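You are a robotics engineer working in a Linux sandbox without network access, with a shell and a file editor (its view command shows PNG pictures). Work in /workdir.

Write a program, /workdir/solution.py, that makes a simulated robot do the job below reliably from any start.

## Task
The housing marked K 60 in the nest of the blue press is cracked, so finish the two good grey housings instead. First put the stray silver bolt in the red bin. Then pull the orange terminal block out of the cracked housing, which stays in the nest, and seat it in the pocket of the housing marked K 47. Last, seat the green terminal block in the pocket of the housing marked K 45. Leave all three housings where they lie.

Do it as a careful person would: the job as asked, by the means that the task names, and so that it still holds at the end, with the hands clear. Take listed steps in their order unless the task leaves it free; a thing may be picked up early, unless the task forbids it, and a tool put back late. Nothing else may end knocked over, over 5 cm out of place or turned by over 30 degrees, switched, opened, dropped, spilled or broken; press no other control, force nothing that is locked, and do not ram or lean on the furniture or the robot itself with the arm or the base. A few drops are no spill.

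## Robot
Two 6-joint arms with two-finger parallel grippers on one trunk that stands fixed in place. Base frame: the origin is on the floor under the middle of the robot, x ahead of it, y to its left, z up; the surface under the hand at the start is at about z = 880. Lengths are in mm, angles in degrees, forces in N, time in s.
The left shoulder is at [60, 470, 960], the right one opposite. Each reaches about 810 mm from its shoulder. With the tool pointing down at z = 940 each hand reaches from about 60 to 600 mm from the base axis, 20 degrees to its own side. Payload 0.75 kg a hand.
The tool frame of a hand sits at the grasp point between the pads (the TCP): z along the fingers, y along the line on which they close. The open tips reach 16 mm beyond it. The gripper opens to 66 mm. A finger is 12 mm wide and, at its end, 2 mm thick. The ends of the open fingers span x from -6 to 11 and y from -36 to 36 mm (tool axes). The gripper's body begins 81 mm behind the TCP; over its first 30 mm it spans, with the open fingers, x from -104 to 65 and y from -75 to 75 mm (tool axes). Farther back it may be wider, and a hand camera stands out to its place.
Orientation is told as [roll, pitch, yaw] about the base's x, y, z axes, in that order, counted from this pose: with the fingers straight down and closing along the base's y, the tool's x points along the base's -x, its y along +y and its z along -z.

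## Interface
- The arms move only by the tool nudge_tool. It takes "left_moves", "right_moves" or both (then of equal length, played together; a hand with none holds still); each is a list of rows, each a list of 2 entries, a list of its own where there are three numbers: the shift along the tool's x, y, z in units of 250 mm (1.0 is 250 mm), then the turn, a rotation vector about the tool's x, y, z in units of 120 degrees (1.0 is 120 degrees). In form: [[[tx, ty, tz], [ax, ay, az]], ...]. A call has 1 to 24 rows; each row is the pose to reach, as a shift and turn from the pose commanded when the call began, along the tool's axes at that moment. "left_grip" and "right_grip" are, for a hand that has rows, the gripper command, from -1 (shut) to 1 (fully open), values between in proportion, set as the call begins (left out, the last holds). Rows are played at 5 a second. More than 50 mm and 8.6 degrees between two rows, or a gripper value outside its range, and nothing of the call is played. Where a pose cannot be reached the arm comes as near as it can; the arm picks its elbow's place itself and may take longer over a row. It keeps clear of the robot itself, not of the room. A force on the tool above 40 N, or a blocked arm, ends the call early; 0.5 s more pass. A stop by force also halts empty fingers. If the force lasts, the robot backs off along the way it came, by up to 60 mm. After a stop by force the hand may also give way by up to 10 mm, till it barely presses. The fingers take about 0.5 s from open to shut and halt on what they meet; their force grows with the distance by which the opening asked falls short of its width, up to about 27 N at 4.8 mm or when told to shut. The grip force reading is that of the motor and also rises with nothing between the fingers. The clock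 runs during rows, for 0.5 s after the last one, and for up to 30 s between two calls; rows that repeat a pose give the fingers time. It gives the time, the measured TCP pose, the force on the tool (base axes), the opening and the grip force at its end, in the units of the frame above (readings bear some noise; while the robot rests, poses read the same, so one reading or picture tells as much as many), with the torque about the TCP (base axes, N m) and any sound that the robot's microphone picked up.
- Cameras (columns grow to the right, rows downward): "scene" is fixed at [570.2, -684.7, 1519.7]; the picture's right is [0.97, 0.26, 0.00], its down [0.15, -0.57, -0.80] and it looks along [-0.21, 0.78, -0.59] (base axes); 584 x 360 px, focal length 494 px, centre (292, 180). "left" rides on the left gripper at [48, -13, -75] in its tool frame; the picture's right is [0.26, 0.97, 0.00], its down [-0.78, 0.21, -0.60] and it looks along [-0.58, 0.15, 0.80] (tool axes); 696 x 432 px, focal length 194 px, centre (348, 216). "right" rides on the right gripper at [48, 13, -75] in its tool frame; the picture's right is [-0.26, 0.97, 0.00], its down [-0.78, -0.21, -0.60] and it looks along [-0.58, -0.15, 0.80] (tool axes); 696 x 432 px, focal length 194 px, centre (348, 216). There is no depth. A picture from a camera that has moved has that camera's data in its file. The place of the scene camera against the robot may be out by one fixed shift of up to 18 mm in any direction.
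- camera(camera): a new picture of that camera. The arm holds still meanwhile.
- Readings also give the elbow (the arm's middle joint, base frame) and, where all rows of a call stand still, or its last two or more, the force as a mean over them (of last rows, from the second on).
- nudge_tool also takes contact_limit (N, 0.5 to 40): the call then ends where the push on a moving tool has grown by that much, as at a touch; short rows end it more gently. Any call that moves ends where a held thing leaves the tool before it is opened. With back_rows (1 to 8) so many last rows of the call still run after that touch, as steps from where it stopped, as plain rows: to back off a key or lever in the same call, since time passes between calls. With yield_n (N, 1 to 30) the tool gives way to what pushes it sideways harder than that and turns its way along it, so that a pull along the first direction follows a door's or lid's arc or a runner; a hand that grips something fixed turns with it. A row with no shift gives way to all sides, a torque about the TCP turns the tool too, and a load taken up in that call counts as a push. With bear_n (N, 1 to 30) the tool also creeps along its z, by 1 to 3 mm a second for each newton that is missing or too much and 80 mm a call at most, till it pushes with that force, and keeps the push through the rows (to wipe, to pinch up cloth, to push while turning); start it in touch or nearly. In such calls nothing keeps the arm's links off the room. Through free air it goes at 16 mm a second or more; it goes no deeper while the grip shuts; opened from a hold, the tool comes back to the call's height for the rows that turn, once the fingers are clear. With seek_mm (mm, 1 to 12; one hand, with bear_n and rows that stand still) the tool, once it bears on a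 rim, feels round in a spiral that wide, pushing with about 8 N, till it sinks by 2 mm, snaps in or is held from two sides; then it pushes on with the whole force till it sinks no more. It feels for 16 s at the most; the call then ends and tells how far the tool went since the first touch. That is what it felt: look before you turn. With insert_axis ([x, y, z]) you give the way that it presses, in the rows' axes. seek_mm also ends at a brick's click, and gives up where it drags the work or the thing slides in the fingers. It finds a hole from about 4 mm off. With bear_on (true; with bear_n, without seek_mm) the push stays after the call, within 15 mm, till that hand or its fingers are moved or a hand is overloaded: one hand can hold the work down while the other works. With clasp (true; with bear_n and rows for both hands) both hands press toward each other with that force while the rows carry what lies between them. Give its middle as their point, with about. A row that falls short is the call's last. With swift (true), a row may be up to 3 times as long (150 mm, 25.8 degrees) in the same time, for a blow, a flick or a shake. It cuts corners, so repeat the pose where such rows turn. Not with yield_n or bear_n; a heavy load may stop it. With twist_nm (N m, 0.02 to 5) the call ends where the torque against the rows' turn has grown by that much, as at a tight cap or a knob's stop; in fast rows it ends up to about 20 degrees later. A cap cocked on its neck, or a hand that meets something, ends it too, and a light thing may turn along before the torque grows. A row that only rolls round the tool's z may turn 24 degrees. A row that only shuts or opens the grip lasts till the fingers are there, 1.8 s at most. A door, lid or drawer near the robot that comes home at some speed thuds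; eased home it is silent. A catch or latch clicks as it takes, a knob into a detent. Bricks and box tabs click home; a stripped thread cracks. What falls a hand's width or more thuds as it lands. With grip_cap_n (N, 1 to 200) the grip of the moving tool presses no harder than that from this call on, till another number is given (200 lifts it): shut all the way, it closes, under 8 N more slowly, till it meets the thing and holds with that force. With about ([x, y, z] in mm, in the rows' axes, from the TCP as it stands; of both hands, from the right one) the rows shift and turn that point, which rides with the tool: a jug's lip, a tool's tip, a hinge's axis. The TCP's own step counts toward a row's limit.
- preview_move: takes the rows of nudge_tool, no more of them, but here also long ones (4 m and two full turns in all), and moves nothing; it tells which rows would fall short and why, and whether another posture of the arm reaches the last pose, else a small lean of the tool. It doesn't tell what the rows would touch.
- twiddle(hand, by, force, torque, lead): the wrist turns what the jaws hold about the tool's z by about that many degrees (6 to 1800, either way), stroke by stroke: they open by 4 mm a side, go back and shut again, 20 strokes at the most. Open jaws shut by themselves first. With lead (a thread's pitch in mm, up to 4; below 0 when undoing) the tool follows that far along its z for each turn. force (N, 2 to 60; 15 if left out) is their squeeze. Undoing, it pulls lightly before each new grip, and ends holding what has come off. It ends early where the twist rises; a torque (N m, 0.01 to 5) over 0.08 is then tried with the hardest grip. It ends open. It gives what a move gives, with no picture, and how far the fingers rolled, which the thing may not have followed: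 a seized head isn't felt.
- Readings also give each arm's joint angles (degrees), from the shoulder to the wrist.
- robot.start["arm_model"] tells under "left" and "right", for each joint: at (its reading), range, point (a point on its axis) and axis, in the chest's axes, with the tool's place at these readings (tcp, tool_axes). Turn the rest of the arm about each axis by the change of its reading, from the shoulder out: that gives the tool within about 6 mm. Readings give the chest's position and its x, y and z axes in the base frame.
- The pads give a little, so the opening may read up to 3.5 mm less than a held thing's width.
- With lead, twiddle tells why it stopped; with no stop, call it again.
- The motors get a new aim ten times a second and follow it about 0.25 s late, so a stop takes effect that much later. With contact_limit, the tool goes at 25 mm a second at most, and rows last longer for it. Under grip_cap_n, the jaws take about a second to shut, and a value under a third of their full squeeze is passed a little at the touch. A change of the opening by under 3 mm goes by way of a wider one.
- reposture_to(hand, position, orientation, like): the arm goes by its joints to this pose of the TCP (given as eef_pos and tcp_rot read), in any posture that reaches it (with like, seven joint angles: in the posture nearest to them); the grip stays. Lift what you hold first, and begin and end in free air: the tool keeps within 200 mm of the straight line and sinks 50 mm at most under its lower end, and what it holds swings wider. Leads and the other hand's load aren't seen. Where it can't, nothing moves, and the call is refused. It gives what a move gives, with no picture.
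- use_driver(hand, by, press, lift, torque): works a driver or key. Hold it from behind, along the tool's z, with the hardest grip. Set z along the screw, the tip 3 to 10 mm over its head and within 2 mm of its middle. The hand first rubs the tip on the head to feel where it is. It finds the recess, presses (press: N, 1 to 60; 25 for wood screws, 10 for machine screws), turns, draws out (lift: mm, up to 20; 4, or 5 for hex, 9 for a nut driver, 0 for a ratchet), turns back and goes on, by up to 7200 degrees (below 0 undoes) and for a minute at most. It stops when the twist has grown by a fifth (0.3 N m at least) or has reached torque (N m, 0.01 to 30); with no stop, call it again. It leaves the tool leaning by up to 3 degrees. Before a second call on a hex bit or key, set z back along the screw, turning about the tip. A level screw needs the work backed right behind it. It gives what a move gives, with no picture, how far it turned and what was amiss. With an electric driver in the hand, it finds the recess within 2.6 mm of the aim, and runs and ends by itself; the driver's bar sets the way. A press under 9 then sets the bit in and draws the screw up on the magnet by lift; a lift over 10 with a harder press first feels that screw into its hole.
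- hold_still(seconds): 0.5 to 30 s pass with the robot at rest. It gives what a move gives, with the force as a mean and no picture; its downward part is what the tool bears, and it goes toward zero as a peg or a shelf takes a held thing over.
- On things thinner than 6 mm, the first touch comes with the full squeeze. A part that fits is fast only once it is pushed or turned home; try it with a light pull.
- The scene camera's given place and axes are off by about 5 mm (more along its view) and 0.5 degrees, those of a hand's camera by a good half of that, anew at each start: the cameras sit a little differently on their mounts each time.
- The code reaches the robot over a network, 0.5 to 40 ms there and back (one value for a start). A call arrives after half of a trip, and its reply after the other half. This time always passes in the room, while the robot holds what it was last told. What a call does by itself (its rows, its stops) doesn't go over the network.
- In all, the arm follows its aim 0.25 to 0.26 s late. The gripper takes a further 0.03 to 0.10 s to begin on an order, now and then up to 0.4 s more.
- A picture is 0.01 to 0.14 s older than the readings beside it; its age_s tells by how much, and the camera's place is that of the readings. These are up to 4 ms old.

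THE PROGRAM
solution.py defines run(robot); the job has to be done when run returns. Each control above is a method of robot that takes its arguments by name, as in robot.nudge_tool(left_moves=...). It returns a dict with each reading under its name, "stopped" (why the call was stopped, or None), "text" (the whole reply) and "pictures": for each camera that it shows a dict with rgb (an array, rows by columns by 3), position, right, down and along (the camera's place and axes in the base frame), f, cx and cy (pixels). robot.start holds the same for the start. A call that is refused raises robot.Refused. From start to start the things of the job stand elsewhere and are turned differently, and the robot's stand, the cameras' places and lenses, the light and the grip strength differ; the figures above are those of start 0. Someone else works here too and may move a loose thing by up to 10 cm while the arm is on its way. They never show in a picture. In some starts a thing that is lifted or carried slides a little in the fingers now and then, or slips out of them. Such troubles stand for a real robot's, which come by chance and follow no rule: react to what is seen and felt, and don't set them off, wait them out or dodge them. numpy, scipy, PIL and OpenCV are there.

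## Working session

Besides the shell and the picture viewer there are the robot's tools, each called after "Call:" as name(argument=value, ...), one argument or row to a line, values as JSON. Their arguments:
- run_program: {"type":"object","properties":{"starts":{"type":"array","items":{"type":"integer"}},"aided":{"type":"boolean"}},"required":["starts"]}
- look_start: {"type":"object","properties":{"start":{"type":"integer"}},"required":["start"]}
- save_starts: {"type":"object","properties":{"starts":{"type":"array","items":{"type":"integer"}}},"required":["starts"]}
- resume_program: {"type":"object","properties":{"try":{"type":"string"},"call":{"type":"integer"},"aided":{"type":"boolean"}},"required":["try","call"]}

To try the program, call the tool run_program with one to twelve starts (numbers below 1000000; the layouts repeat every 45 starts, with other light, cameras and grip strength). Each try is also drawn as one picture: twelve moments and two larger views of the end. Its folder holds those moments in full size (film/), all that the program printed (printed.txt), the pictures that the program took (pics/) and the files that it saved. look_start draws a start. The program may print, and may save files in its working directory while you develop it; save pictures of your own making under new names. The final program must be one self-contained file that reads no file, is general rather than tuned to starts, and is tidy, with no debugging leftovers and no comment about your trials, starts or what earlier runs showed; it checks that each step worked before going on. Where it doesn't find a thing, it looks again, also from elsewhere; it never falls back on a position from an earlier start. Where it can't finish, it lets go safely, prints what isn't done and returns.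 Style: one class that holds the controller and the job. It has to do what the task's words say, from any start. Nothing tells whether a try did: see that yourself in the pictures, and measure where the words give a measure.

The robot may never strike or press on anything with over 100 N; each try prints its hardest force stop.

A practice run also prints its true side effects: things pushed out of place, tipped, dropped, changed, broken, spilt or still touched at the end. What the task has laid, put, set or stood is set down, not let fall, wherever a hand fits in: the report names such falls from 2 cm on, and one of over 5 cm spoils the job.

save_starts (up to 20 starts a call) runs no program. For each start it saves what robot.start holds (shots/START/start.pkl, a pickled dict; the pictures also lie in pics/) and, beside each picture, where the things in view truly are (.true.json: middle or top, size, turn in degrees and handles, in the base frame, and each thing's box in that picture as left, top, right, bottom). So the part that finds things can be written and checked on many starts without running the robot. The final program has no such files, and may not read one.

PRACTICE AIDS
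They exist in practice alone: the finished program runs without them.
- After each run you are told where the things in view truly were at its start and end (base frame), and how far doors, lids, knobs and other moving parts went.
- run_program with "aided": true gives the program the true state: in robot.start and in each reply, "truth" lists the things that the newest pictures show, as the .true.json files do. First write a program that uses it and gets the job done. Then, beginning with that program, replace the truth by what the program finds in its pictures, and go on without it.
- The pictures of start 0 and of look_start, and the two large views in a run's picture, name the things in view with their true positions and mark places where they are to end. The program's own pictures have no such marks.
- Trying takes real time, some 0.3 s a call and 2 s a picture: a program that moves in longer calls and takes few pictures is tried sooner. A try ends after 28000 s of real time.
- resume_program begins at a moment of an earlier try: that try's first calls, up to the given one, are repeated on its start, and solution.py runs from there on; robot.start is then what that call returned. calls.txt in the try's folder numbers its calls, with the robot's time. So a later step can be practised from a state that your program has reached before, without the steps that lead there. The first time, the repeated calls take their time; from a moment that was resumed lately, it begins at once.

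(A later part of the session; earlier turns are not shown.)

```bash
cd /workdir; ls; ls dev; wc -l dev/job.py; cat dev/resume.txt; cat dev/faults.txt
```

```text
dev
pics
runs
shots
solution.py
start0
view
__pycache__
astdiff.py
ba.py
ba_b.pkl
ba_b.py
ba_b2.pkl
ba_b2.py
ba_f.py
ba_h.pkl
ba_h.py
ba_h2.pkl
ba_h2.py
base.py
build.sh
crop.py
e1.py
e2.py
e3.py
e4.py
e5.py
ed.py
exp_trim.py
faults.py
faults.txt
faults_031.txt
harness.py
job.py
job_v1.py
job_v2.py
job_v3.py
job_v4.py
job_v5.py
job_v5a.py
job_v6.py
job_v7.py
lag.pkl
p1.py
p2.py
p3.py
p4.py
p4_v1.bak
p4_v3.txt
plot.py
replay.py
resume.txt
same.py
sheet.py
sm
t1.py
t10.py
t11.py
t12.py
t13.py
t14.py
t15.py
t16.py
t17.py
t18.py
t19.py
t2.py
t20.py
t21.py
t22.py
t23.py
t24.py
t25.py
t26.py
t27.py
t28.py
t29.py
t3.py
t30.py
t31.py
t32.py
t33.py
t34.py
t35.py
t36.py
t37.py
t38.py
t39.py
t4.py
t40.py
t41.py
t42.py
t43.py
t44.py
t45.py
t46.py
t47.py
t48.py
t49.py
t5.py
t50.py
t51.py
t52.py
t53.py
t54.py
t55.py
t56.py
t57.py
t58.py
t59.py
t6.py
t60.py
t61.py
t62.py
t63.py
t64.py
t65.py
t66.py
t67.py
t7.py
t8.py
t9.py
t_scene.py
tip.py
tipped.pkl
tr
tracer.py
vis.py
wrapper.py
2043 dev/job.py
031_start154 104
```

```bash
cd /workdir; cat dev/wrapper.py; diff dev/job_v7.py dev/job.py
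```

```text
import sys; sys.path.insert(0,'/workdir/dev')
from tracer import run
999a1000,1003
> BIN_SHIFTS = np.array([about("z", heading)[:, 0] * distance
>                        for heading in range(0, 360, 15) for distance in (25, 45, 65, 90, 120)])
> # How far a bolt may hang out of the fingers, in tool axes, if it swivels between them.
> DANGLING_BOLT = np.array([(-20.0, 0.0, 44.0), (3.0, 0.0, 50.0), (26.0, 0.0, 44.0)])
1243,1244c1247,1252
<         points = hand_points(self.hand, self.opening())
<         return np.vstack([points, self.load()]) if self.held else points
---
>         parts = [hand_points(self.hand, self.opening())]
>         if self.held:
>             parts.append(self.load())
>             if self.held.name == "bolt":
>                 parts.append(DANGLING_BOLT)
>         return np.vstack(parts)
1418c1426
<         if not fit.sure and red > 0.04 and (frame := find_bin(view)) is not None:
---
>         if not fit.sure and red > 0.015 and (frame := find_bin(view)) is not None:
1670c1678,1679
<         self.held = SimpleNamespace(name=name, pose=inverse(self.tool()) @ self.things.pop(name),
---
>         origin = self.things.pop(name)
>         self.held = SimpleNamespace(name=name, origin=origin, pose=inverse(self.tool()) @ origin,
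1729c1738,1739
<         spot_costs = way / 150 + np.maximum(75 - gaps, 0) / 12 + np.maximum(reach - 470, 0) / 40
---
>         spot_costs = (way / 150 + np.maximum(75 - gaps, 0) / 12
>                       + np.interp(reach, (470, 590, 800), (0, 3, 18)))
1767c1777
<             self.travel(self.above(self.hand, goal, self.HOVER + 15))
---
>             self.travel(self.above(self.hand, goal, self.HOVER + 35))
1811,1812c1821
<         heading, distance = combinations(range(0, 360, 15), (25, 45, 65, 90, 120))
<         shifts = self.free_slides(about("z", heading)[:, :, 0] * distance[:, None], 18)
---
>         shifts = self.free_slides(BIN_SHIFTS, 18)
1819a1829,1836
>     def make_room_around(self, name):
>         """Slides the bin farther from a thing, if that frees the bench around it."""
>         shifts = np.vstack([np.zeros(3), self.free_slides(BIN_SHIFTS, 18)])
>         gaps = distance_from(self.things[name][:3, 3] - shifts, self.things["bin"], [BIN_SHADOW])
>         merits = np.minimum(gaps, 170) - np.linalg.norm(shifts, axis=1) / 3
>         if merits.max() > merits[0] + 10:
>             self.slide_bin(shifts[merits.argmax()])
> 
1967,1970c1984
<             self.set_down(self.shoulder[self.nearer_hand(self.things[housing][:3, 3])])
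<             views = self.look_into(housing, 3)
<             if in_vain and not any(self.see_housing(view, housing, 130) for view in views):
<                 raise RuntimeError(f"{housing} is not to be seen")
---
>             self.prepare_new_grip(housing, in_vain)
1973a1988,1997
> 
>     def prepare_new_grip(self, housing, look_again):
>         """Sets the block down for a better grip; where that changes nothing, room is lacking."""
>         held = self.held
>         self.set_down(self.shoulder[self.nearer_hand(self.things[housing][:3, 3])])
>         if np.all(np.less(gap_between(held.origin, self.things[held.name]), (60, 35))):
>             self.make_room_around(housing)
>         views = self.look_into(housing, 3)
>         if look_again and not any(self.see_housing(view, housing, 130) for view in views):
>             raise RuntimeError(f"{housing} is not to be seen")
```

```bash
cd /workdir; echo "036_start175 106 survey bin_bolt pull_orange orange" > dev/resume.txt; cat dev/tracer.py; sed -n 100,112p runs/036_start175/calls.txt; cmp solution.py dev/wrapper.py
```

```text
"""Dev-only tracing of Job methods."""
import job,numpy as np,time,pickle,functools,traceback
from job import *
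np.set_printoptions(suppress=True,linewidth=250,precision=1)
def fmt(x):
    if isinstance(x,np.ndarray):
        if x.shape==(4,4): return '<%.0f %.0f %.1f y%.0f t%.0f>'%(*x[:3,3],yaw_of(x),angle_between(x[:3,2],UP))
        return str(x) if x.size<9 else 'arr'
    if isinstance(x,(float,np.floating)): return '%.2f'%x
    if isinstance(x,SimpleNamespace): return '' if hasattr(x,'rgb') or hasattr(x,'poses') else '{'+' '.join(k+'='+fmt(v) for k,v in vars(x).items() if k not in('doubt','mask'))+'}'
    if isinstance(x,(tuple,list)): return '('+','.join(map(fmt,x[:6]))+')'
    return '' if callable(x) else str(x)
def pack(o):
    for p in o.get('pictures',{}).values():
        if p['rgb'].ndim==3: p['rgb']=cv2.imencode('.png',p['rgb'])[1]
class Log:
    def __init__(s,r): s.r=r; s.start=r.start; s.Refused=r.Refused; s.log=[('start',{},r.start)]
    def __getattr__(s,n):
        def f(**kw):
            if len(s.log)>1: pack(s.log[-1][2])
            o=getattr(s.r,n)(**kw); s.log.append((n,kw,o))
            if n=='camera': o['snap']=pickle.dumps({k:v for k,v in vars(s.job).items() if k not in('robot','state','setbacks')})
            extra=[l for l in o['text'].split('\n') if not l.startswith(('left_','right_','chest','time_s','taken','left joints','right joints','stops so far'))]
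            if extra: say('!!',n,[e[:230] for e in extra])
            for x in (o.get('truth') or []) if n=='camera' else []:
                if 'centre' in x and 'yaw' in x and x['name']!='cap screw':
                    key=np.r_[x['centre'],x['yaw'],x['tilt']]; old=SEEN.setdefault(x['name'],[])
                    J=s.job; inhand=J.held and np.linalg.norm((J.tool()@J.held.pose)[:3,3]-key[:3])<30
                    if not inhand and all(np.abs(key-k).max()>2.5 for k in old):
                        if len(old) or x['name'] in ('bolt',): say('TRUE',x['name'],key.astype(int))
                        old.append(key)
            return o
        return f
SEEN={}
depth=0; R=None; out=None
def say(*a): print('%3d'%(len(R.log)-1) if R else '',' '*depth,*a,file=out,flush=True)
def wrap(owner,name,mode):
    f=getattr(owner,name)
    @functools.wraps(f)
    def g(*a,**k):
        global depth
        args=' '.join(filter(None,map(fmt,a[1:] if owner is Job else a)))
        if mode=='in': say('>',name,args,'t=%.0f'%a[0].state['time_s']); depth+=1
        try: o=f(*a,**k)
        except RuntimeError as e:
            if not hasattr(e,'told'): e.told=1; say('XX',name,e)
            raise
        finally:
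            if mode=='in': depth-=1
        if mode=='out': say(name,args if owner is Job else '','->',fmt(o))
        if mode=='first': say(name,a[4],fmt(o[0]))
        if mode=='mv': J=a[0]; say(name,args,'err',twist_between(a[1],J.tool())[:3],'q',arm_joints(J.shoulder[J.hand],J.reading(J.hand)).round().astype(int),)
        if mode=='see' and (o or name!='see_bin'): J=a[0]; n={'see_nest':NEST,'see_bolt':'bolt','see_bin':'bin'}.get(name) or (a[2] if len(a)>2 else None); say(name,o,fmt(J.things[n]) if n else twist_between(np.eye(4),J.held.pose),LAST)
        return o
    setattr(owner,name,g)
LAST=''
_fe=job.fit_edges
def fe(*a,**k):
    global LAST
    o=_fe(*a,**k); LAST='[%.2f %d %d]'%(o.share,o.count,o.marks); return o
job.fit_edges=fe
for n in 'survey bin_bolt pull_orange seat return_bin pick slide_bin set_down insert lay_down find_stray_bolt find_loose_block park release'.split(): wrap(Job,n,'in')
for n in 'sink misfit depth_in is_seated name_housing'.split(): wrap(Job,n,'out')
wrap(Job,'ranked_grasps','first')
for n in 'move travel'.split(): wrap(Job,n,'mv')
for n in 'see_nest see_bolt see_bin see_block see_housing see_held_block'.split(): wrap(Job,n,'see')
for n in 'find_bolt find_block'.split(): wrap(job,n,'out')
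def run(robot):
    global R,out
    out=open('trace.txt','w'); R=Log(robot); t0=time.process_time()
    import faults; faults.install(say)
    if robot.start.get('time_s',1)>0:
        import replay
        run,i,*done=open('/workdir/dev/resume.txt').read().split(); J=R.job=replay.at(run,int(i)); R.start=J.robot.start; R.log=[('start',{},R.start),('state',{},J.state)]; J.robot=R; J.setbacks=(RuntimeError,ValueError,cv2.error,R.Refused); np.set_printoptions(precision=1)
        if not hasattr(J,'aim_known'): J.aim_known=dict.fromkeys(HANDS,False)
        for n in done: setattr(Job,n,lambda s:True) if n!='orange' else setattr(Job,'seat',(lambda f:lambda s,c,h:c=='orange' or f(s,c,h))(Job.seat))
    else: J=R.job=Job(R)
    try: J.run()
    except Exception: traceback.print_exc(file=out); raise
    finally:
        say('cpu %.0f'%(time.process_time()-t0),getattr(J,'note','')); 
        for n,kw,o in R.log[1:]:
            pack(o)
        pickle.dump(R.log,open('log.pkl','wb'))
100 136.1 s nudge_tool
101 136.1 s camera
102 136.8 s nudge_tool
103 138.2 s nudge_tool
104 139.7 s nudge_tool
105 141.2 s nudge_tool
106 141.2 s camera
107 145.2 s nudge_tool
108 150.1 s nudge_tool
109 150.1 s camera
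110 154.6 s nudge_tool
111 154.6 s camera
112 155.9 s nudge_tool
```

```bash
cd /workdir; sed -n 985,1500p dev/job.py
```

```text
    """How far points are from a box; negative inside it."""
    beyond = np.maximum(np.float32(low) - points, points - np.float32(high))
    x, y, z = np.moveaxis(beyond, -1, 0)
    deepest = np.maximum(np.maximum(x, y), z)
    return np.where(deepest < 0, deepest, np.sqrt(sum(np.maximum(k, 0) ** 2 for k in (x, y, z))))


def distance_from(points, frame, boxes):
    local = np.float32(apply(inverse(frame), points))
    return np.min([box_distance(local, *box) for box in boxes], axis=0)


# ------------------------------------------------------------------------------------ grasps

SET_DOWN_TILTS = np.arange(-45, 56, 5)
BIN_SHIFTS = np.array([about("z", heading)[:, 0] * distance
                       for heading in range(0, 360, 15) for distance in (25, 45, 65, 90, 120)])
# How far a bolt may hang out of the fingers, in tool axes, if it swivels between them.
DANGLING_BOLT = np.array([(-20.0, 0.0, 44.0), (3.0, 0.0, 50.0), (26.0, 0.0, 44.0)])
# The places, against the middle of a pocket, at which a block is offered to it in turn.
FEELING_PATTERN = [(0, 0), (0, 0), (0, 0), (0.8, 0), (-0.8, 0), (0, 0.8), (0, -0.8),
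                   (1, 1), (1, -1), (-1, 1), (-1, -1)]


def pointing(tip, heading, tilt, lean=0.0):
    """The tool with its fingertips at a place; tilt swings them from down toward the heading."""
    axes = about("z", heading) @ about("x", lean) @ FINGERS_DOWN @ about("y", -tilt)
    return pose(tip, axes) @ pose(-FINGERTIP)


def block_grasps(block, skews, depth):
    """Grips over a block's upper sides, in its own frame. Skewed ones turn it as they close."""
    tops = RESTING_AXES[RESTING_AXES[:, 2] @ block[2, :3] > 0.25]
    which, side, skew, tilt = combinations(range(len(tops)), (0, 90, 180, 270), skews,
                                           range(-55, 76, 5))
    top = tops[np.int32(which)]
    half = (np.abs(top) @ BLOCK_HALF).T
    tip = np.outer(half[2] - depth + 5 * np.abs(np.sin(np.radians(tilt))), UP)
    width = 2 * np.where(side % 180, half[0], half[1])
    return SimpleNamespace(poses=pose(axes=inverse(top)) @ pointing(tip, side + skew, tilt),
                           openings=width + 14 + np.abs(skew) / 3,
                           costs=(tilt / 50) ** 2 + np.abs(skew) / 8)


def bolt_grasps(bolt):
    """Grips across the bolt's thread, in its own frame."""
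    turns = range(0, 360, 45 if bolt[2, 0] > 0.95 else 180)
    along, turn, tilt, lean, opening = combinations(range(-15, 16, 5), turns, range(-45, 46, 15),
                                                    (0, 12, -12, 24, -24), (20, 28))
    axis = apply(bolt, np.outer(along, (1, 0, 0)))
    dip = np.abs(np.sin(np.radians([lean, tilt])))
    lowest = BENCH + 2 + (dip[0] * opening / 2 + dip[1] * 5)
    tip = np.c_[axis[:, :2], np.maximum(axis[:, 2] - 8, lowest)]
    shallow = np.maximum(tip[:, 2] - axis[:, 2] + 6, 0)
    costs = (((along + 8 * bolt[2, 0]) / 14) ** 2 + (tilt / 40) ** 2 + (lean / 20) ** 2
             + (28 - opening) / 10 + shallow ** 2 / 2)
    return SimpleNamespace(poses=inverse(bolt) @ pointing(tip, yaw_of(bolt) + turn, tilt, lean),
                           openings=opening, costs=costs)


def bin_grasps(_):
    """Pinches on the bin's walls, in its own frame."""
    wall, along, flip, tilt = combinations((0, 90, 180, 270), range(-50, 51, 25), (0, 180),
                                           range(-45, 46, 15))
    tip = np.outer(along, (1, 0, 0)) + (0, 93, BIN_HEIGHT - 20)
    return SimpleNamespace(poses=pose(axes=about("z", wall)) @ pointing(tip, flip, tilt),
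                           openings=np.full(len(wall), 40.0),
                           costs=(along / 50) ** 2 + (tilt / 30) ** 2)


def set_down_costs(holds):
    """For blocks held so in the tool, how badly each of SET_DOWN_TILTS stands them upright."""
    upward = pointing((0, 0, 0), 0, SET_DOWN_TILTS)[:, 2, :3] @ holds[..., :3, :3]
    lean = np.degrees(np.arccos(np.clip(np.abs(upward).max(axis=-1), 0, 1)))
    quarter_turns = np.round(1 - upward[..., 2])
    return np.where(lean < 24, lean / 10 + (SET_DOWN_TILTS / 55) ** 4 + 10 * quarter_turns, np.inf)


def lowered_onto(tools, load, height):
    """Tool poses, each moved up or down till the lowest point of its load is at a height."""
    return shifted(tools, np.outer(height - apply(tools, load)[..., 2].min(axis=1), UP))


# --------------------------------------------------------------------------------------- job

class Job:
    """The controller and the job. A step that meets a setback is taken up again."""

    HOVER = 95.0       # height from which a hand comes down on a thing
    PATIENCE = 500.0   # seconds for one step

    def __init__(self, robot):
        self.robot, self.state = robot, robot.start
        self.setbacks = (RuntimeError, ValueError, cv2.error, robot.Refused)
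        chest = np.array(robot.start["chest position"])
        self.shoulder = {hand: chest + robot.start["arm_model"][hand]["point"][1] for hand in HANDS}
        self.mount = {hand: self.find_mount(hand) for hand in HANDS}

        # The pose each arm was last told, and how far its joints stay behind their aims.
        self.aim, self.aim_known, self.play = {}, {}, dict.fromkeys(HANDS, JOINT_PLAY)
        for hand in HANDS:
            self.guess_aim(hand)

        # How far the joints are from their readings, and the covariance of that estimate.
        self.offsets = {hand: np.zeros(6) for hand in HANDS}
        self.doubt = {hand: np.diag(OFFSET_SPREAD ** 2) for hand in HANDS}

        self.hand = None                 # the working hand; the other one is parked
        self.held = None                 # what it holds, with its pose in the tool's frame
        self.things = {}                 # the poses of all other things
        self.bin_trail = [np.zeros(3)]   # the shifts of the bin from its place, one for each slide

    # ------------------------------------------------------------------------------- moving

    def reading(self, hand):
        axes = Rotation.from_euler("xyz", self.state[hand + "_tcp_rot"], degrees=True).as_matrix()
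        return pose(self.state[hand + "_eef_pos"], axes @ FINGERS_DOWN)

    def joints(self, hand):
        return arm_joints(self.shoulder[hand], self.reading(hand))

    def tool(self):
        """The working hand's pose: its reading, corrected by what its camera has shown."""
        return arm_tool(self.shoulder[self.hand], self.joints(self.hand) + self.offsets[self.hand])

    def opening(self):
        return self.state[self.hand + "_opening"]

    def guess_aim(self, hand):
        """Guesses the pose that an arm was last told; its next free move puts the guess right."""
        joints = self.joints(hand)
        aim = joints - joint_lag(joints, self.play[hand], 0)
        self.aim[hand], self.aim_known[hand] = arm_tool(self.shoulder[hand], aim), False

    def send(self, aims, retries=3, **options):
        """Plays poses. A stop is a setback, unless the readings show it to be a false alarm."""
        hand, rows, stride = self.hand, [], 30 if self.held else 48
        for aim in aims:
            rows += list(line_between(rows[-1] if rows else self.aim[hand], aim, stride, 8.4))
        while rows:
            steps = inverse(self.aim[hand]) @ rows[:24]
            moves = [[(step[:3, 3] / 250).tolist(), (turn_of(step[:3, :3]) / 120).tolist()]
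                     for step in steps]
            self.state = self.robot.nudge_tool(**{hand + "_moves": moves}, **options)
            stopped, push = self.state["stopped"], self.state[hand + "_contact_force"]
            self.aim[hand] = self.aim[hand] @ steps[-1]
            if "out of reach" in self.state["text"]:
                stopped = f"{hand} hand: out of reach"
            if stopped:
                self.state = self.robot.hold_still(seconds=1.0)
                self.guess_aim(hand)
            self.check_hold()
            mere_friction = self.joints(hand)[2] < STRETCHED and push[2] < 15
            if not stopped:
                rows = rows[24:]
            elif retries and (mere_friction or "left the tool" in stopped):
                retries -= 1
                gaps = [sum(gap_between(self.aim[hand], row)) for row in rows[:24]]
                rows = rows[np.argmin(gaps):]
            else:
                raise RuntimeError(stopped)

    def check_hold(self):
        if self.held and self.held.name != "bin" and self.opening() < 0.4 * self.held.width - 2:
            name, self.held = self.held.name, None
            self.things[name] = level(*self.tool()[:2, 3], BENCH + 10)
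            raise RuntimeError(f"{name}: slipped out of the fingers")

    def grip(self, opening, rows=2):
        order = min(1, 2 * opening / FULL_OPENING - 1)
        self.send([self.aim[self.hand]] * rows, **{self.hand + "_grip": order})

    def follow(self, path, free=True):
        """Plays a path of poses, leading each joint by its play, which free moves teach it."""
        hand, shoulder = self.hand, self.shoulder[self.hand]
        joints = arm_joints(shoulder, np.array(path)) - self.offsets[hand]
        joints = np.vstack([self.joints(hand), joints])
        way = np.clip(np.diff(joints, axis=0) * len(path) / 0.1, -1, 1)
        lag = joint_lag(joints, self.play[hand], np.vstack([way[0], way]))
        aims = arm_tool(shoulder, joints - lag)
        self.send([*aims, aims[-1]])
        miss = self.joints(hand) - joints[-1]
        if free and self.aim_known[hand]:
            lesson = np.clip(miss, -0.8, 0.8) * (0.2 + np.outer((0.1, -0.1), way[-1]))
            self.play[hand] = np.clip(self.play[hand] + lesson, JOINT_PLAY - 1.8, JOINT_PLAY + 1.8)
        elif free:
            self.aim[hand] = arm_tool(shoulder, joints[-1] - lag[-1] + miss)
            self.aim_known[hand] = True

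    def move(self, goal, step=15):
        self.follow(line_between(self.tool(), goal, step))

    def press(self, goal):
        """A slow move that may end in contact."""
        self.follow(line_between(self.tool(), goal, 4), free=False)

    def sink(self, depth):
        """Lowers the hand, or leans on what it touches, by turning the shoulder alone."""
        hand, shoulder = self.hand, self.shoulder[self.hand]
        aim = arm_joints(shoulder, self.aim[hand])
        aim[1] = max(aim[1], self.joints(hand)[1] - self.play[hand][0, 1])
        turn = np.degrees(depth / np.linalg.norm(self.tool()[:2, 3] - shoulder[:2])) * np.eye(6)[1]
        self.send(arm_tool(shoulder, np.linspace(aim, aim + turn, 4)))

    def above(self, hand, tools, height, straight=25):
        """Poses on the way out from tool poses: straight up at first, then also back."""
        shift = height * UP - 0.8 * max(0, height - straight) * tools[..., :3, 2] * (1, 1, 0)
        wrist = tools[..., :3, 3] - HAND_LENGTH * tools[..., :3, 2] - self.shoulder[hand]
        before, after = np.linalg.norm([wrist + 20 * UP, wrist + shift], axis=-1, keepdims=True)
        overreach = np.maximum(after - np.maximum(before, EASY_REACH), 0)
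        return shifted(tools, shift - 1.2 * overreach * unit((wrist + shift) * (1, 1, 0)))

    def rise(self, height):
        heights = np.linspace(0, height, 2 + int(height / 15))[1:]
        self.follow([self.above(self.hand, self.tool(), each) for each in heights])

    def route(self, goal, cruise, straight):
        """Poses that lead out from here up to a cruising height, across, and down to the goal."""
        hand, points, legs = self.hand, self.body(), []
        for end, rising in ((self.tool(), straight), (goal, 25)):
            lift = max(0, cruise - apply(end, points)[:, 2].min())
            legs.append([self.above(hand, end, height, rising)
                         for height in np.linspace(0, lift, 1 + int(np.ceil(lift / 20)))])
        up, down = legs
        across = swing_between(self.shoulder[hand], up[-1], down[-1])
        return np.array([self.tool(), *up[straight >= 0:], *across, *down[::-1]])

    def travel(self, goal):
        """Goes to a pose in free air by the lowest way that keeps clear of everything."""
        options = []
        for straight, cruise in product((25, -15), range(35 if self.held else 105, 230, 20)):
            way = self.route(goal, BENCH + cruise, straight)
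            places = apply(way, self.body())
            gaps = self.clearance(places).min(axis=1)
            leaving, arriving = (gaps[end] + np.abs(places - places[end]).max(axis=(1, 2)) / 5
                                 for end in (0, -1))
            shortfall = np.max(np.minimum(30, np.minimum(leaving, arriving) - 4) - gaps)
            room = joint_room(arm_joints(self.shoulder[self.hand], way))
            if room.min() > min(0, room[0], room[-1]) - 2 and (shortfall < 5 or gaps.min() > 4):
                options.append((shortfall + cruise / 50, way))
                if shortfall <= 0:
                    break
        if not options:
            raise RuntimeError("no free way")
        self.follow(min(options, key=lambda option: option[0])[1][1:])

    def park(self):
        if self.hand:
            if self.tool()[2, 3] < BENCH + 80:
                self.rise(40)
            self.travel(pointing(self.shoulder[self.hand] + (250, 0, 150), 0, 0))
            self.hand = None

    def work_with(self, hand):
        if hand != self.hand:
            self.park()
            self.hand = hand

    # ----------------------------------------------------------------------------- planning

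    def body(self):
        """Points on the working hand and on what it holds, in the tool's frame."""
        parts = [hand_points(self.hand, self.opening())]
        if self.held:
            parts.append(self.load())
            if self.held.name == "bolt":
                parts.append(DANGLING_BOLT)
        return np.vstack(parts)

    def load(self):
        return apply(self.held.pose, lattice(*SOLIDS[self.held.name][-1], 14))

    def clearance(self, points, skip=()):
        """How far points are from the bench and from the things on it."""
        gaps = np.full(points.shape[:-1], 999.0) if "bench" in skip else points[..., 2] - BENCH
        for name, frame in self.things.items():
            if name not in skip:
                gaps = np.minimum(gaps, distance_from(points, frame, SOLIDS[name]))
        return gaps

    def inland(self, places):
        """How far places are from the bench's edge."""
        return -distance_from(places, self.things["press"], [BENCH_SHADOW])

    def nearer_hand(self, place, lead=0):
        """The hand whose shoulder is nearer to a place; the working hand has a lead."""
        return min(HANDS, key=lambda hand: np.linalg.norm(place - self.shoulder[hand])
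                   - lead * (hand == self.hand))

    def strain(self, hand, tools, openings, skip=()):
        """What speaks against each tool pose and its way out: joint limits and lack of room."""
        stages = np.array([self.above(hand, tools, height) for height in (0, 20, 55, self.HOVER)])
        joints = arm_joints(self.shoulder[hand], stages)
        spare = joint_room(joints).min(axis=0)
        possible = (spare > 0) & (np.ptp(joints, axis=0).max(axis=1) < 90)
        costs = 3 * np.maximum(1 - spare / 12, 0) ** 2 + stretch_costs(joints[1])
        costs[~possible] = np.inf
        openings = np.broadcast_to(openings, costs.shape)
        for opening in np.unique(openings[possible]):
            chosen = possible & (openings == opening)
            points = hand_points(hand, opening)
            behind_tips = FINGERTIP[2] - points[:, 2]
            places = apply(stages[:, chosen], points)
            gaps = np.minimum(self.clearance(places, (*skip, "bench")),
                              np.where(behind_tips > 20, places[..., 2] - BENCH, 99))
            room = (gaps / np.minimum(2 + behind_tips / 10, 13)).min(axis=(0, 2))
            costs[chosen] += np.where(room > 0.1, 4 * np.maximum(1.5 - room, 0) ** 2, np.inf)
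        return costs

    def ranked_grasps(self, name, grasps, sequel, skip):
        """Hands and grips for a thing, cheapest first; sequel gives the costs of what follows."""
        options = []
        for hand in HANDS:
            tools = self.things[name] @ grasps.poses
            costs = grasps.costs + self.strain(hand, tools, grasps.openings, skip)
            possible = np.isfinite(costs)
            if possible.any():
                costs[possible] += sequel(hand, grasps.poses[possible])
            if hand == self.hand:
                costs -= 0.7 * np.exp(-np.abs(tools - self.tool())[:, :3, :3].max(axis=(1, 2)))
            options += [SimpleNamespace(hand=hand, pose=grasps.poses[i], opening=grasps.openings[i],
                                        cost=costs[i]) for i in np.argsort(costs)[:25]]
        return sorted(options, key=lambda option: option.cost)

    def seating_costs(self, hand, grasps, housing, skip=()):
        """What speaks against seating a block that is gripped so, without changing the grip."""
        tools = self.things[housing] @ SEATED @ grasps
        tips, eyes = apply(grasps, TIP_CORNERS), (grasps @ self.mount[hand])[:, :3, 3]
        fitting = (tips[..., 2].min(axis=1) > 1) & (eyes[:, 2] > 48) & (grasps[:, 2, 2] < -0.68)
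        costs = np.full(len(grasps), np.inf)
        if fitting.any():
            openings = np.where(np.abs(grasps[fitting, 0, 1]) > 0.7, 43, 33)
            costs[fitting] = self.strain(hand, tools[fitting], openings, (housing, *skip))
        side_shows = np.clip((np.abs(eyes) - BLOCK_HALF)[:, :2].max(axis=1) / 15, 0, 1)
        return costs + np.maximum(75 - eyes[:, 2], 0) / 15 + 0.8 * (1 - side_shows)

    def viewpoints(self, place, count, spread):
        """The nearer hand, and poses from which its camera sees a place from different sides."""
        hand = self.nearer_hand(place, 40)
        heading, tilt = combinations(range(0, 360, 15), (0, 15, 30, 45, -15, -30, -45))
        tools = self.above(hand, pointing(place, heading, tilt), max(60, BENCH + 115 - place[2]))
        joints = arm_joints(self.shoulder[hand], tools)
        gaps = self.clearance(apply(tools, hand_points(hand, FULL_OPENING))).min(axis=1)
        eyes = (tools @ self.mount[hand])[:, :3, 3]
        hidden = self.clearance(np.linspace(eyes, place, 40)[:-8], ["bench"]).min(axis=0) < 4
        effort = np.abs(tilt) / 20 + np.abs(joints[:, 5]) / 120 + 2 * stretch_costs(joints)
        costs = np.where((joint_room(joints) > 0) & (gaps > 22), effort + 10 * hidden, np.inf)
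        chosen = []
        while len(chosen) < count and np.isfinite(costs.min()):
            chosen.append(costs.argmin())
            costs[np.linalg.norm(eyes - eyes[chosen[-1]], axis=1) < spread] = np.inf
        return hand, tools[chosen]

    # ------------------------------------------------------------------------------- seeing

    def find_mount(self, hand):
        """Where the camera truly sits on the hand, from the fingers' outline in its picture."""
        picture = self.robot.start["pictures"][hand]
        view = make_view(picture, inverse(self.reading(hand)) @ camera_pose(picture))
        view.rgb = np.minimum(view.rgb, 120)
        edges, slack = finger_edges(self.state[hand + "_opening"]), (3, 3, 3, 0.3, 0.3, 0.3)
        fits = [fit_edges(view, level(x, y, 0), edges, (12, 8, 5, 3, 2, 2), slack, expected=pose())
                for x, y in ((0, 0), (3, 3), (3, -3), (-3, 3), (-3, -3))]
        return inverse(max(fits, key=lambda fit: fit.marks).pose) @ view.camera

    def look(self):
        picture = self.robot.camera(camera=self.hand)["pictures"][self.hand]
        view = make_view(picture, self.tool() @ self.mount[self.hand])
        view.blind = silhouette(view, finger_solids(self.tool(), self.opening()), 3)
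        return view

    def look_at_scene(self):
        picture = self.robot.camera(camera="scene")["pictures"]["scene"]
        return make_view(picture, camera_pose(picture))

    def look_around(self, place, count, spread=60):
        """Views of a place from up to count sides, each taken only when it is asked for."""
        hand, tools = self.viewpoints(place, count, spread)
        for tool in tools:
            self.work_with(hand)
            self.travel(tool)
            if self.opening() < 45:
                self.grip(FULL_OPENING)
            yield self.look()

    def look_into(self, housing, count):
        """Views of a housing; the one in the nest is looked at from in front of the press."""
        return self.look_around(apply(self.things[housing], (0, -60 * (housing == NEST), 0)), count)

    def level_on(self, view, frame, height, noise, top=np.eye(3)):
        """Learns the joints' offsets from a thing that lies flat at a known height.

        Corrects the view's camera, and gives the thing's corrected pose.
        """
        hand, before = self.hand, self.tool()
        postures = self.joints(hand) + self.offsets[hand] + np.eye(7, 6, -1)
        frames = arm_tool(self.shoulder[hand], postures) @ inverse(before) @ frame
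        miss, *others = np.c_[frames[:, 2, 3] - height, np.degrees(frames[:, :2, :3] @ top[2])]
        effect = np.transpose(others - miss)
        doubt = self.doubt[hand] + np.diag((OFFSET_SPREAD / 25) ** 2)
        scatter = effect @ doubt @ effect.T + np.diag((0.5, 0.16, 0.16)) * noise ** 2
        gain = doubt @ effect.T @ inverse(scatter)
        self.offsets[hand] = self.offsets[hand] - gain @ miss
        self.doubt[hand] = doubt - gain @ effect @ doubt
        change = self.tool() @ inverse(before)
        view.camera = change @ view.camera
        return change @ frame

    def spot_housing(self, view, near, reach):
        """The pose of a loose housing within reach mm of where it was, or None."""
        grey = hiding(view, view.blind | coloured(view))
        flat = level(*near[:2, 3], BENCH + RIM_HEIGHT, yaw_of(near))
        fit = fit_edges(grey, near, HOUSING_EDGES, (5, 3, 2, 2), (3, 3, 1.2, 0.3, 0.3, 1),
                        expected=flat)
        if (fit.share < 0.65 or fit.marks < 12) and reach:
            guesses = [near] + housing_guesses(view, near[:2, 3] - reach, near[:2, 3] + reach, 3)
            fit = max((fit_housing(grey, guess) for guess in guesses),
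                      key=lambda fit: min(fit.marks, 60) - gap_between(near, fit.pose)[0] / 10)
        in_place = fit.count > 30 and gap_between(near, fit.pose)[0] < 2.5
        if fit.share > 0.55 and (fit.marks > 12 or in_place):
            return self.level_on(view, fit.pose, BENCH + RIM_HEIGHT, max(1, 120 / fit.count) ** 2)
        return None

    def see_housing(self, view, name, reach):
        frame = self.spot_housing(view, self.things[name], reach)
        if frame is None or read_label(view, frame) not in (name, None):
            return False
        self.things[name] = frame
        return True

    def see_near_housing(self, view, place, radius=200):
        """Updates the housing nearest to a place, if it shows, and gives its name."""
        name = min(HOUSINGS, key=lambda name: np.linalg.norm(self.things[name][:3, 3] - place))
        near = np.linalg.norm(self.things[name][:3, 3] - place) < radius
        return name if near and self.see_housing(view, name, 120) else None

    def see_bin(self, view):
        """Updates the bin's pose where enough of it shows."""
        slack = (10, 10, 0.5, 0.3, 0.3, 3)
        fit = fit_bin(view, self.things["bin"], slack)
        red = np.mean(colour_mask(view, "red") & ~view.blind)
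        if not fit.sure and red > 0.015 and (frame := find_bin(view)) is not None:
            fit = fit_bin(view, frame, slack)
        if fit.sure:
            self.things["bin"] = level(*fit.pose[:2, 3], BENCH, yaw_of(fit.pose))
        return fit.sure

    def note_nest(self, frame):
        self.things.update({"press": frame, NEST: frame, "orange": frame @ SEATED})

    def see_nest(self, view):
        """Updates the press and the cracked housing with the orange block in it."""
        frame, tint = self.things[NEST], TINTS["orange"]
        edges = np.vstack([NEST_EDGES, SEATED_EDGES])
        if view.camera[2, 3] - frame[2, 3] > 55:
            fit = fit_housing(view, frame, edges, tint)
            for blob in colour_blobs(view, "orange", frame[2, 3] + 8)[:3]:
                if fit.share < 0.55 and np.linalg.norm(blob.place - frame[:3, 3]) < 70:
                    guess = level(*blob.place[:2], frame[2, 3], yaw_of(frame))
                    fit = fit_housing(view, guess, edges, tint)
        else:
            guess = slide_onto_edges(view, [frame], edges, 4, tint)
            fit = fit_edges(view, guess, edges, (4, 3, 2, 2), [1.5] * 3 + [0.1] * 3, tint, frame)
        if fit.share < 0.45 or fit.count < 25:
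            return False
        noise = max(1, 120 / fit.count)
        self.note_nest(self.level_on(view, fit.pose, BENCH + NEST_RIM_HEIGHT, noise))
        return True

    def resting_blobs(self, view, colour):
        """Patches of a block's colour, each placed on the first surface that its ray comes to."""
        eye, shares = view.camera[:3, 3], np.linspace(0.2, 1, 41)
        blobs = colour_blobs(view, colour, BENCH + 14, with_contacts=True)
        for blob in blobs:
            ray = eye + np.outer(shares, blob.place - eye)
            borne = (self.clearance(ray - 15 * UP, (colour, "bin")) < 0) & (ray[:, 2] < BENCH + 75)
            blob.place, blob.width = ray[borne.argmax()], blob.width * shares[borne.argmax()]
        return blobs

    def see_block(self, view, colour, afresh=False):
        """Updates a loose block's pose; afresh, its markings must tell on which side it lies."""
        near = self.things[colour]
        self.see_near_housing(view, near[:3, 3], 110)
        by_bin = silhouette(view, solids_at(self.things["bin"], [BIN_BOX]), 25)
        view = (without_red(view, colour, by_bin) if self.is_binned(colour) else
                hiding(view, view.blind | by_bin & colour_mask(view, "red")))
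        fit = fit_block(view, colour, near, (4, 4, 4, 1.5, 1.5, 3))
        if afresh or not fit.sure:
            blobs = [blob for blob in self.resting_blobs(view, colour) if on_bench(blob.place)
                     and 15 < blob.width < 75 and np.linalg.norm(blob.place - near[:3, 3]) < 200]
            if not blobs:
                return False
            fit = find_block(view, colour, blobs[0])
            if fit.marks < 6 and not afresh:
                fit = match_block(view, colour, blobs[0].mask, near[None], (10, 10, 10, 3, 3, 5), 1)
            if not fit.sure or fit.marks < 6 and afresh:
                self.things[colour] = fit.pose if fit.sure else level(*blobs[0].place)
                return False
        top = upper_side(fit.pose)
        flat = angle_between(fit.pose[:3, :3] @ top[2], UP) < 8
        if flat and self.clearance(np.r_[fit.pose[:2, 3], BENCH + 2], (colour, "bench")) > 8:
            height = BENCH + np.abs(top[2]) @ BLOCK_HALF
            fit.pose = squared(self.level_on(view, fit.pose, height, 3.7, top), UP)
        self.things[colour] = fit.pose
        return True

    def see_held_block(self, view):
        """Measures how the block sits in the fingers, and hides it in the view."""
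        tool = self.tool()
        expected = tool @ self.held.pose
        rims = [self.things[name][2, 3] for name in (NEST, *HOUSINGS)
                if level_gap(self.things[name], expected) < 8]
        fit = fit_held_block(view, self.held.name, expected, tool, max(rims, default=0))
        seen = fit.share > 0.45 and fit.cover > min(0.8, 1.35 - fit.share) and fit.marks > 4
        if seen:
            slid = np.any(np.greater(gap_between(expected, fit.pose), (2, 3)))
```

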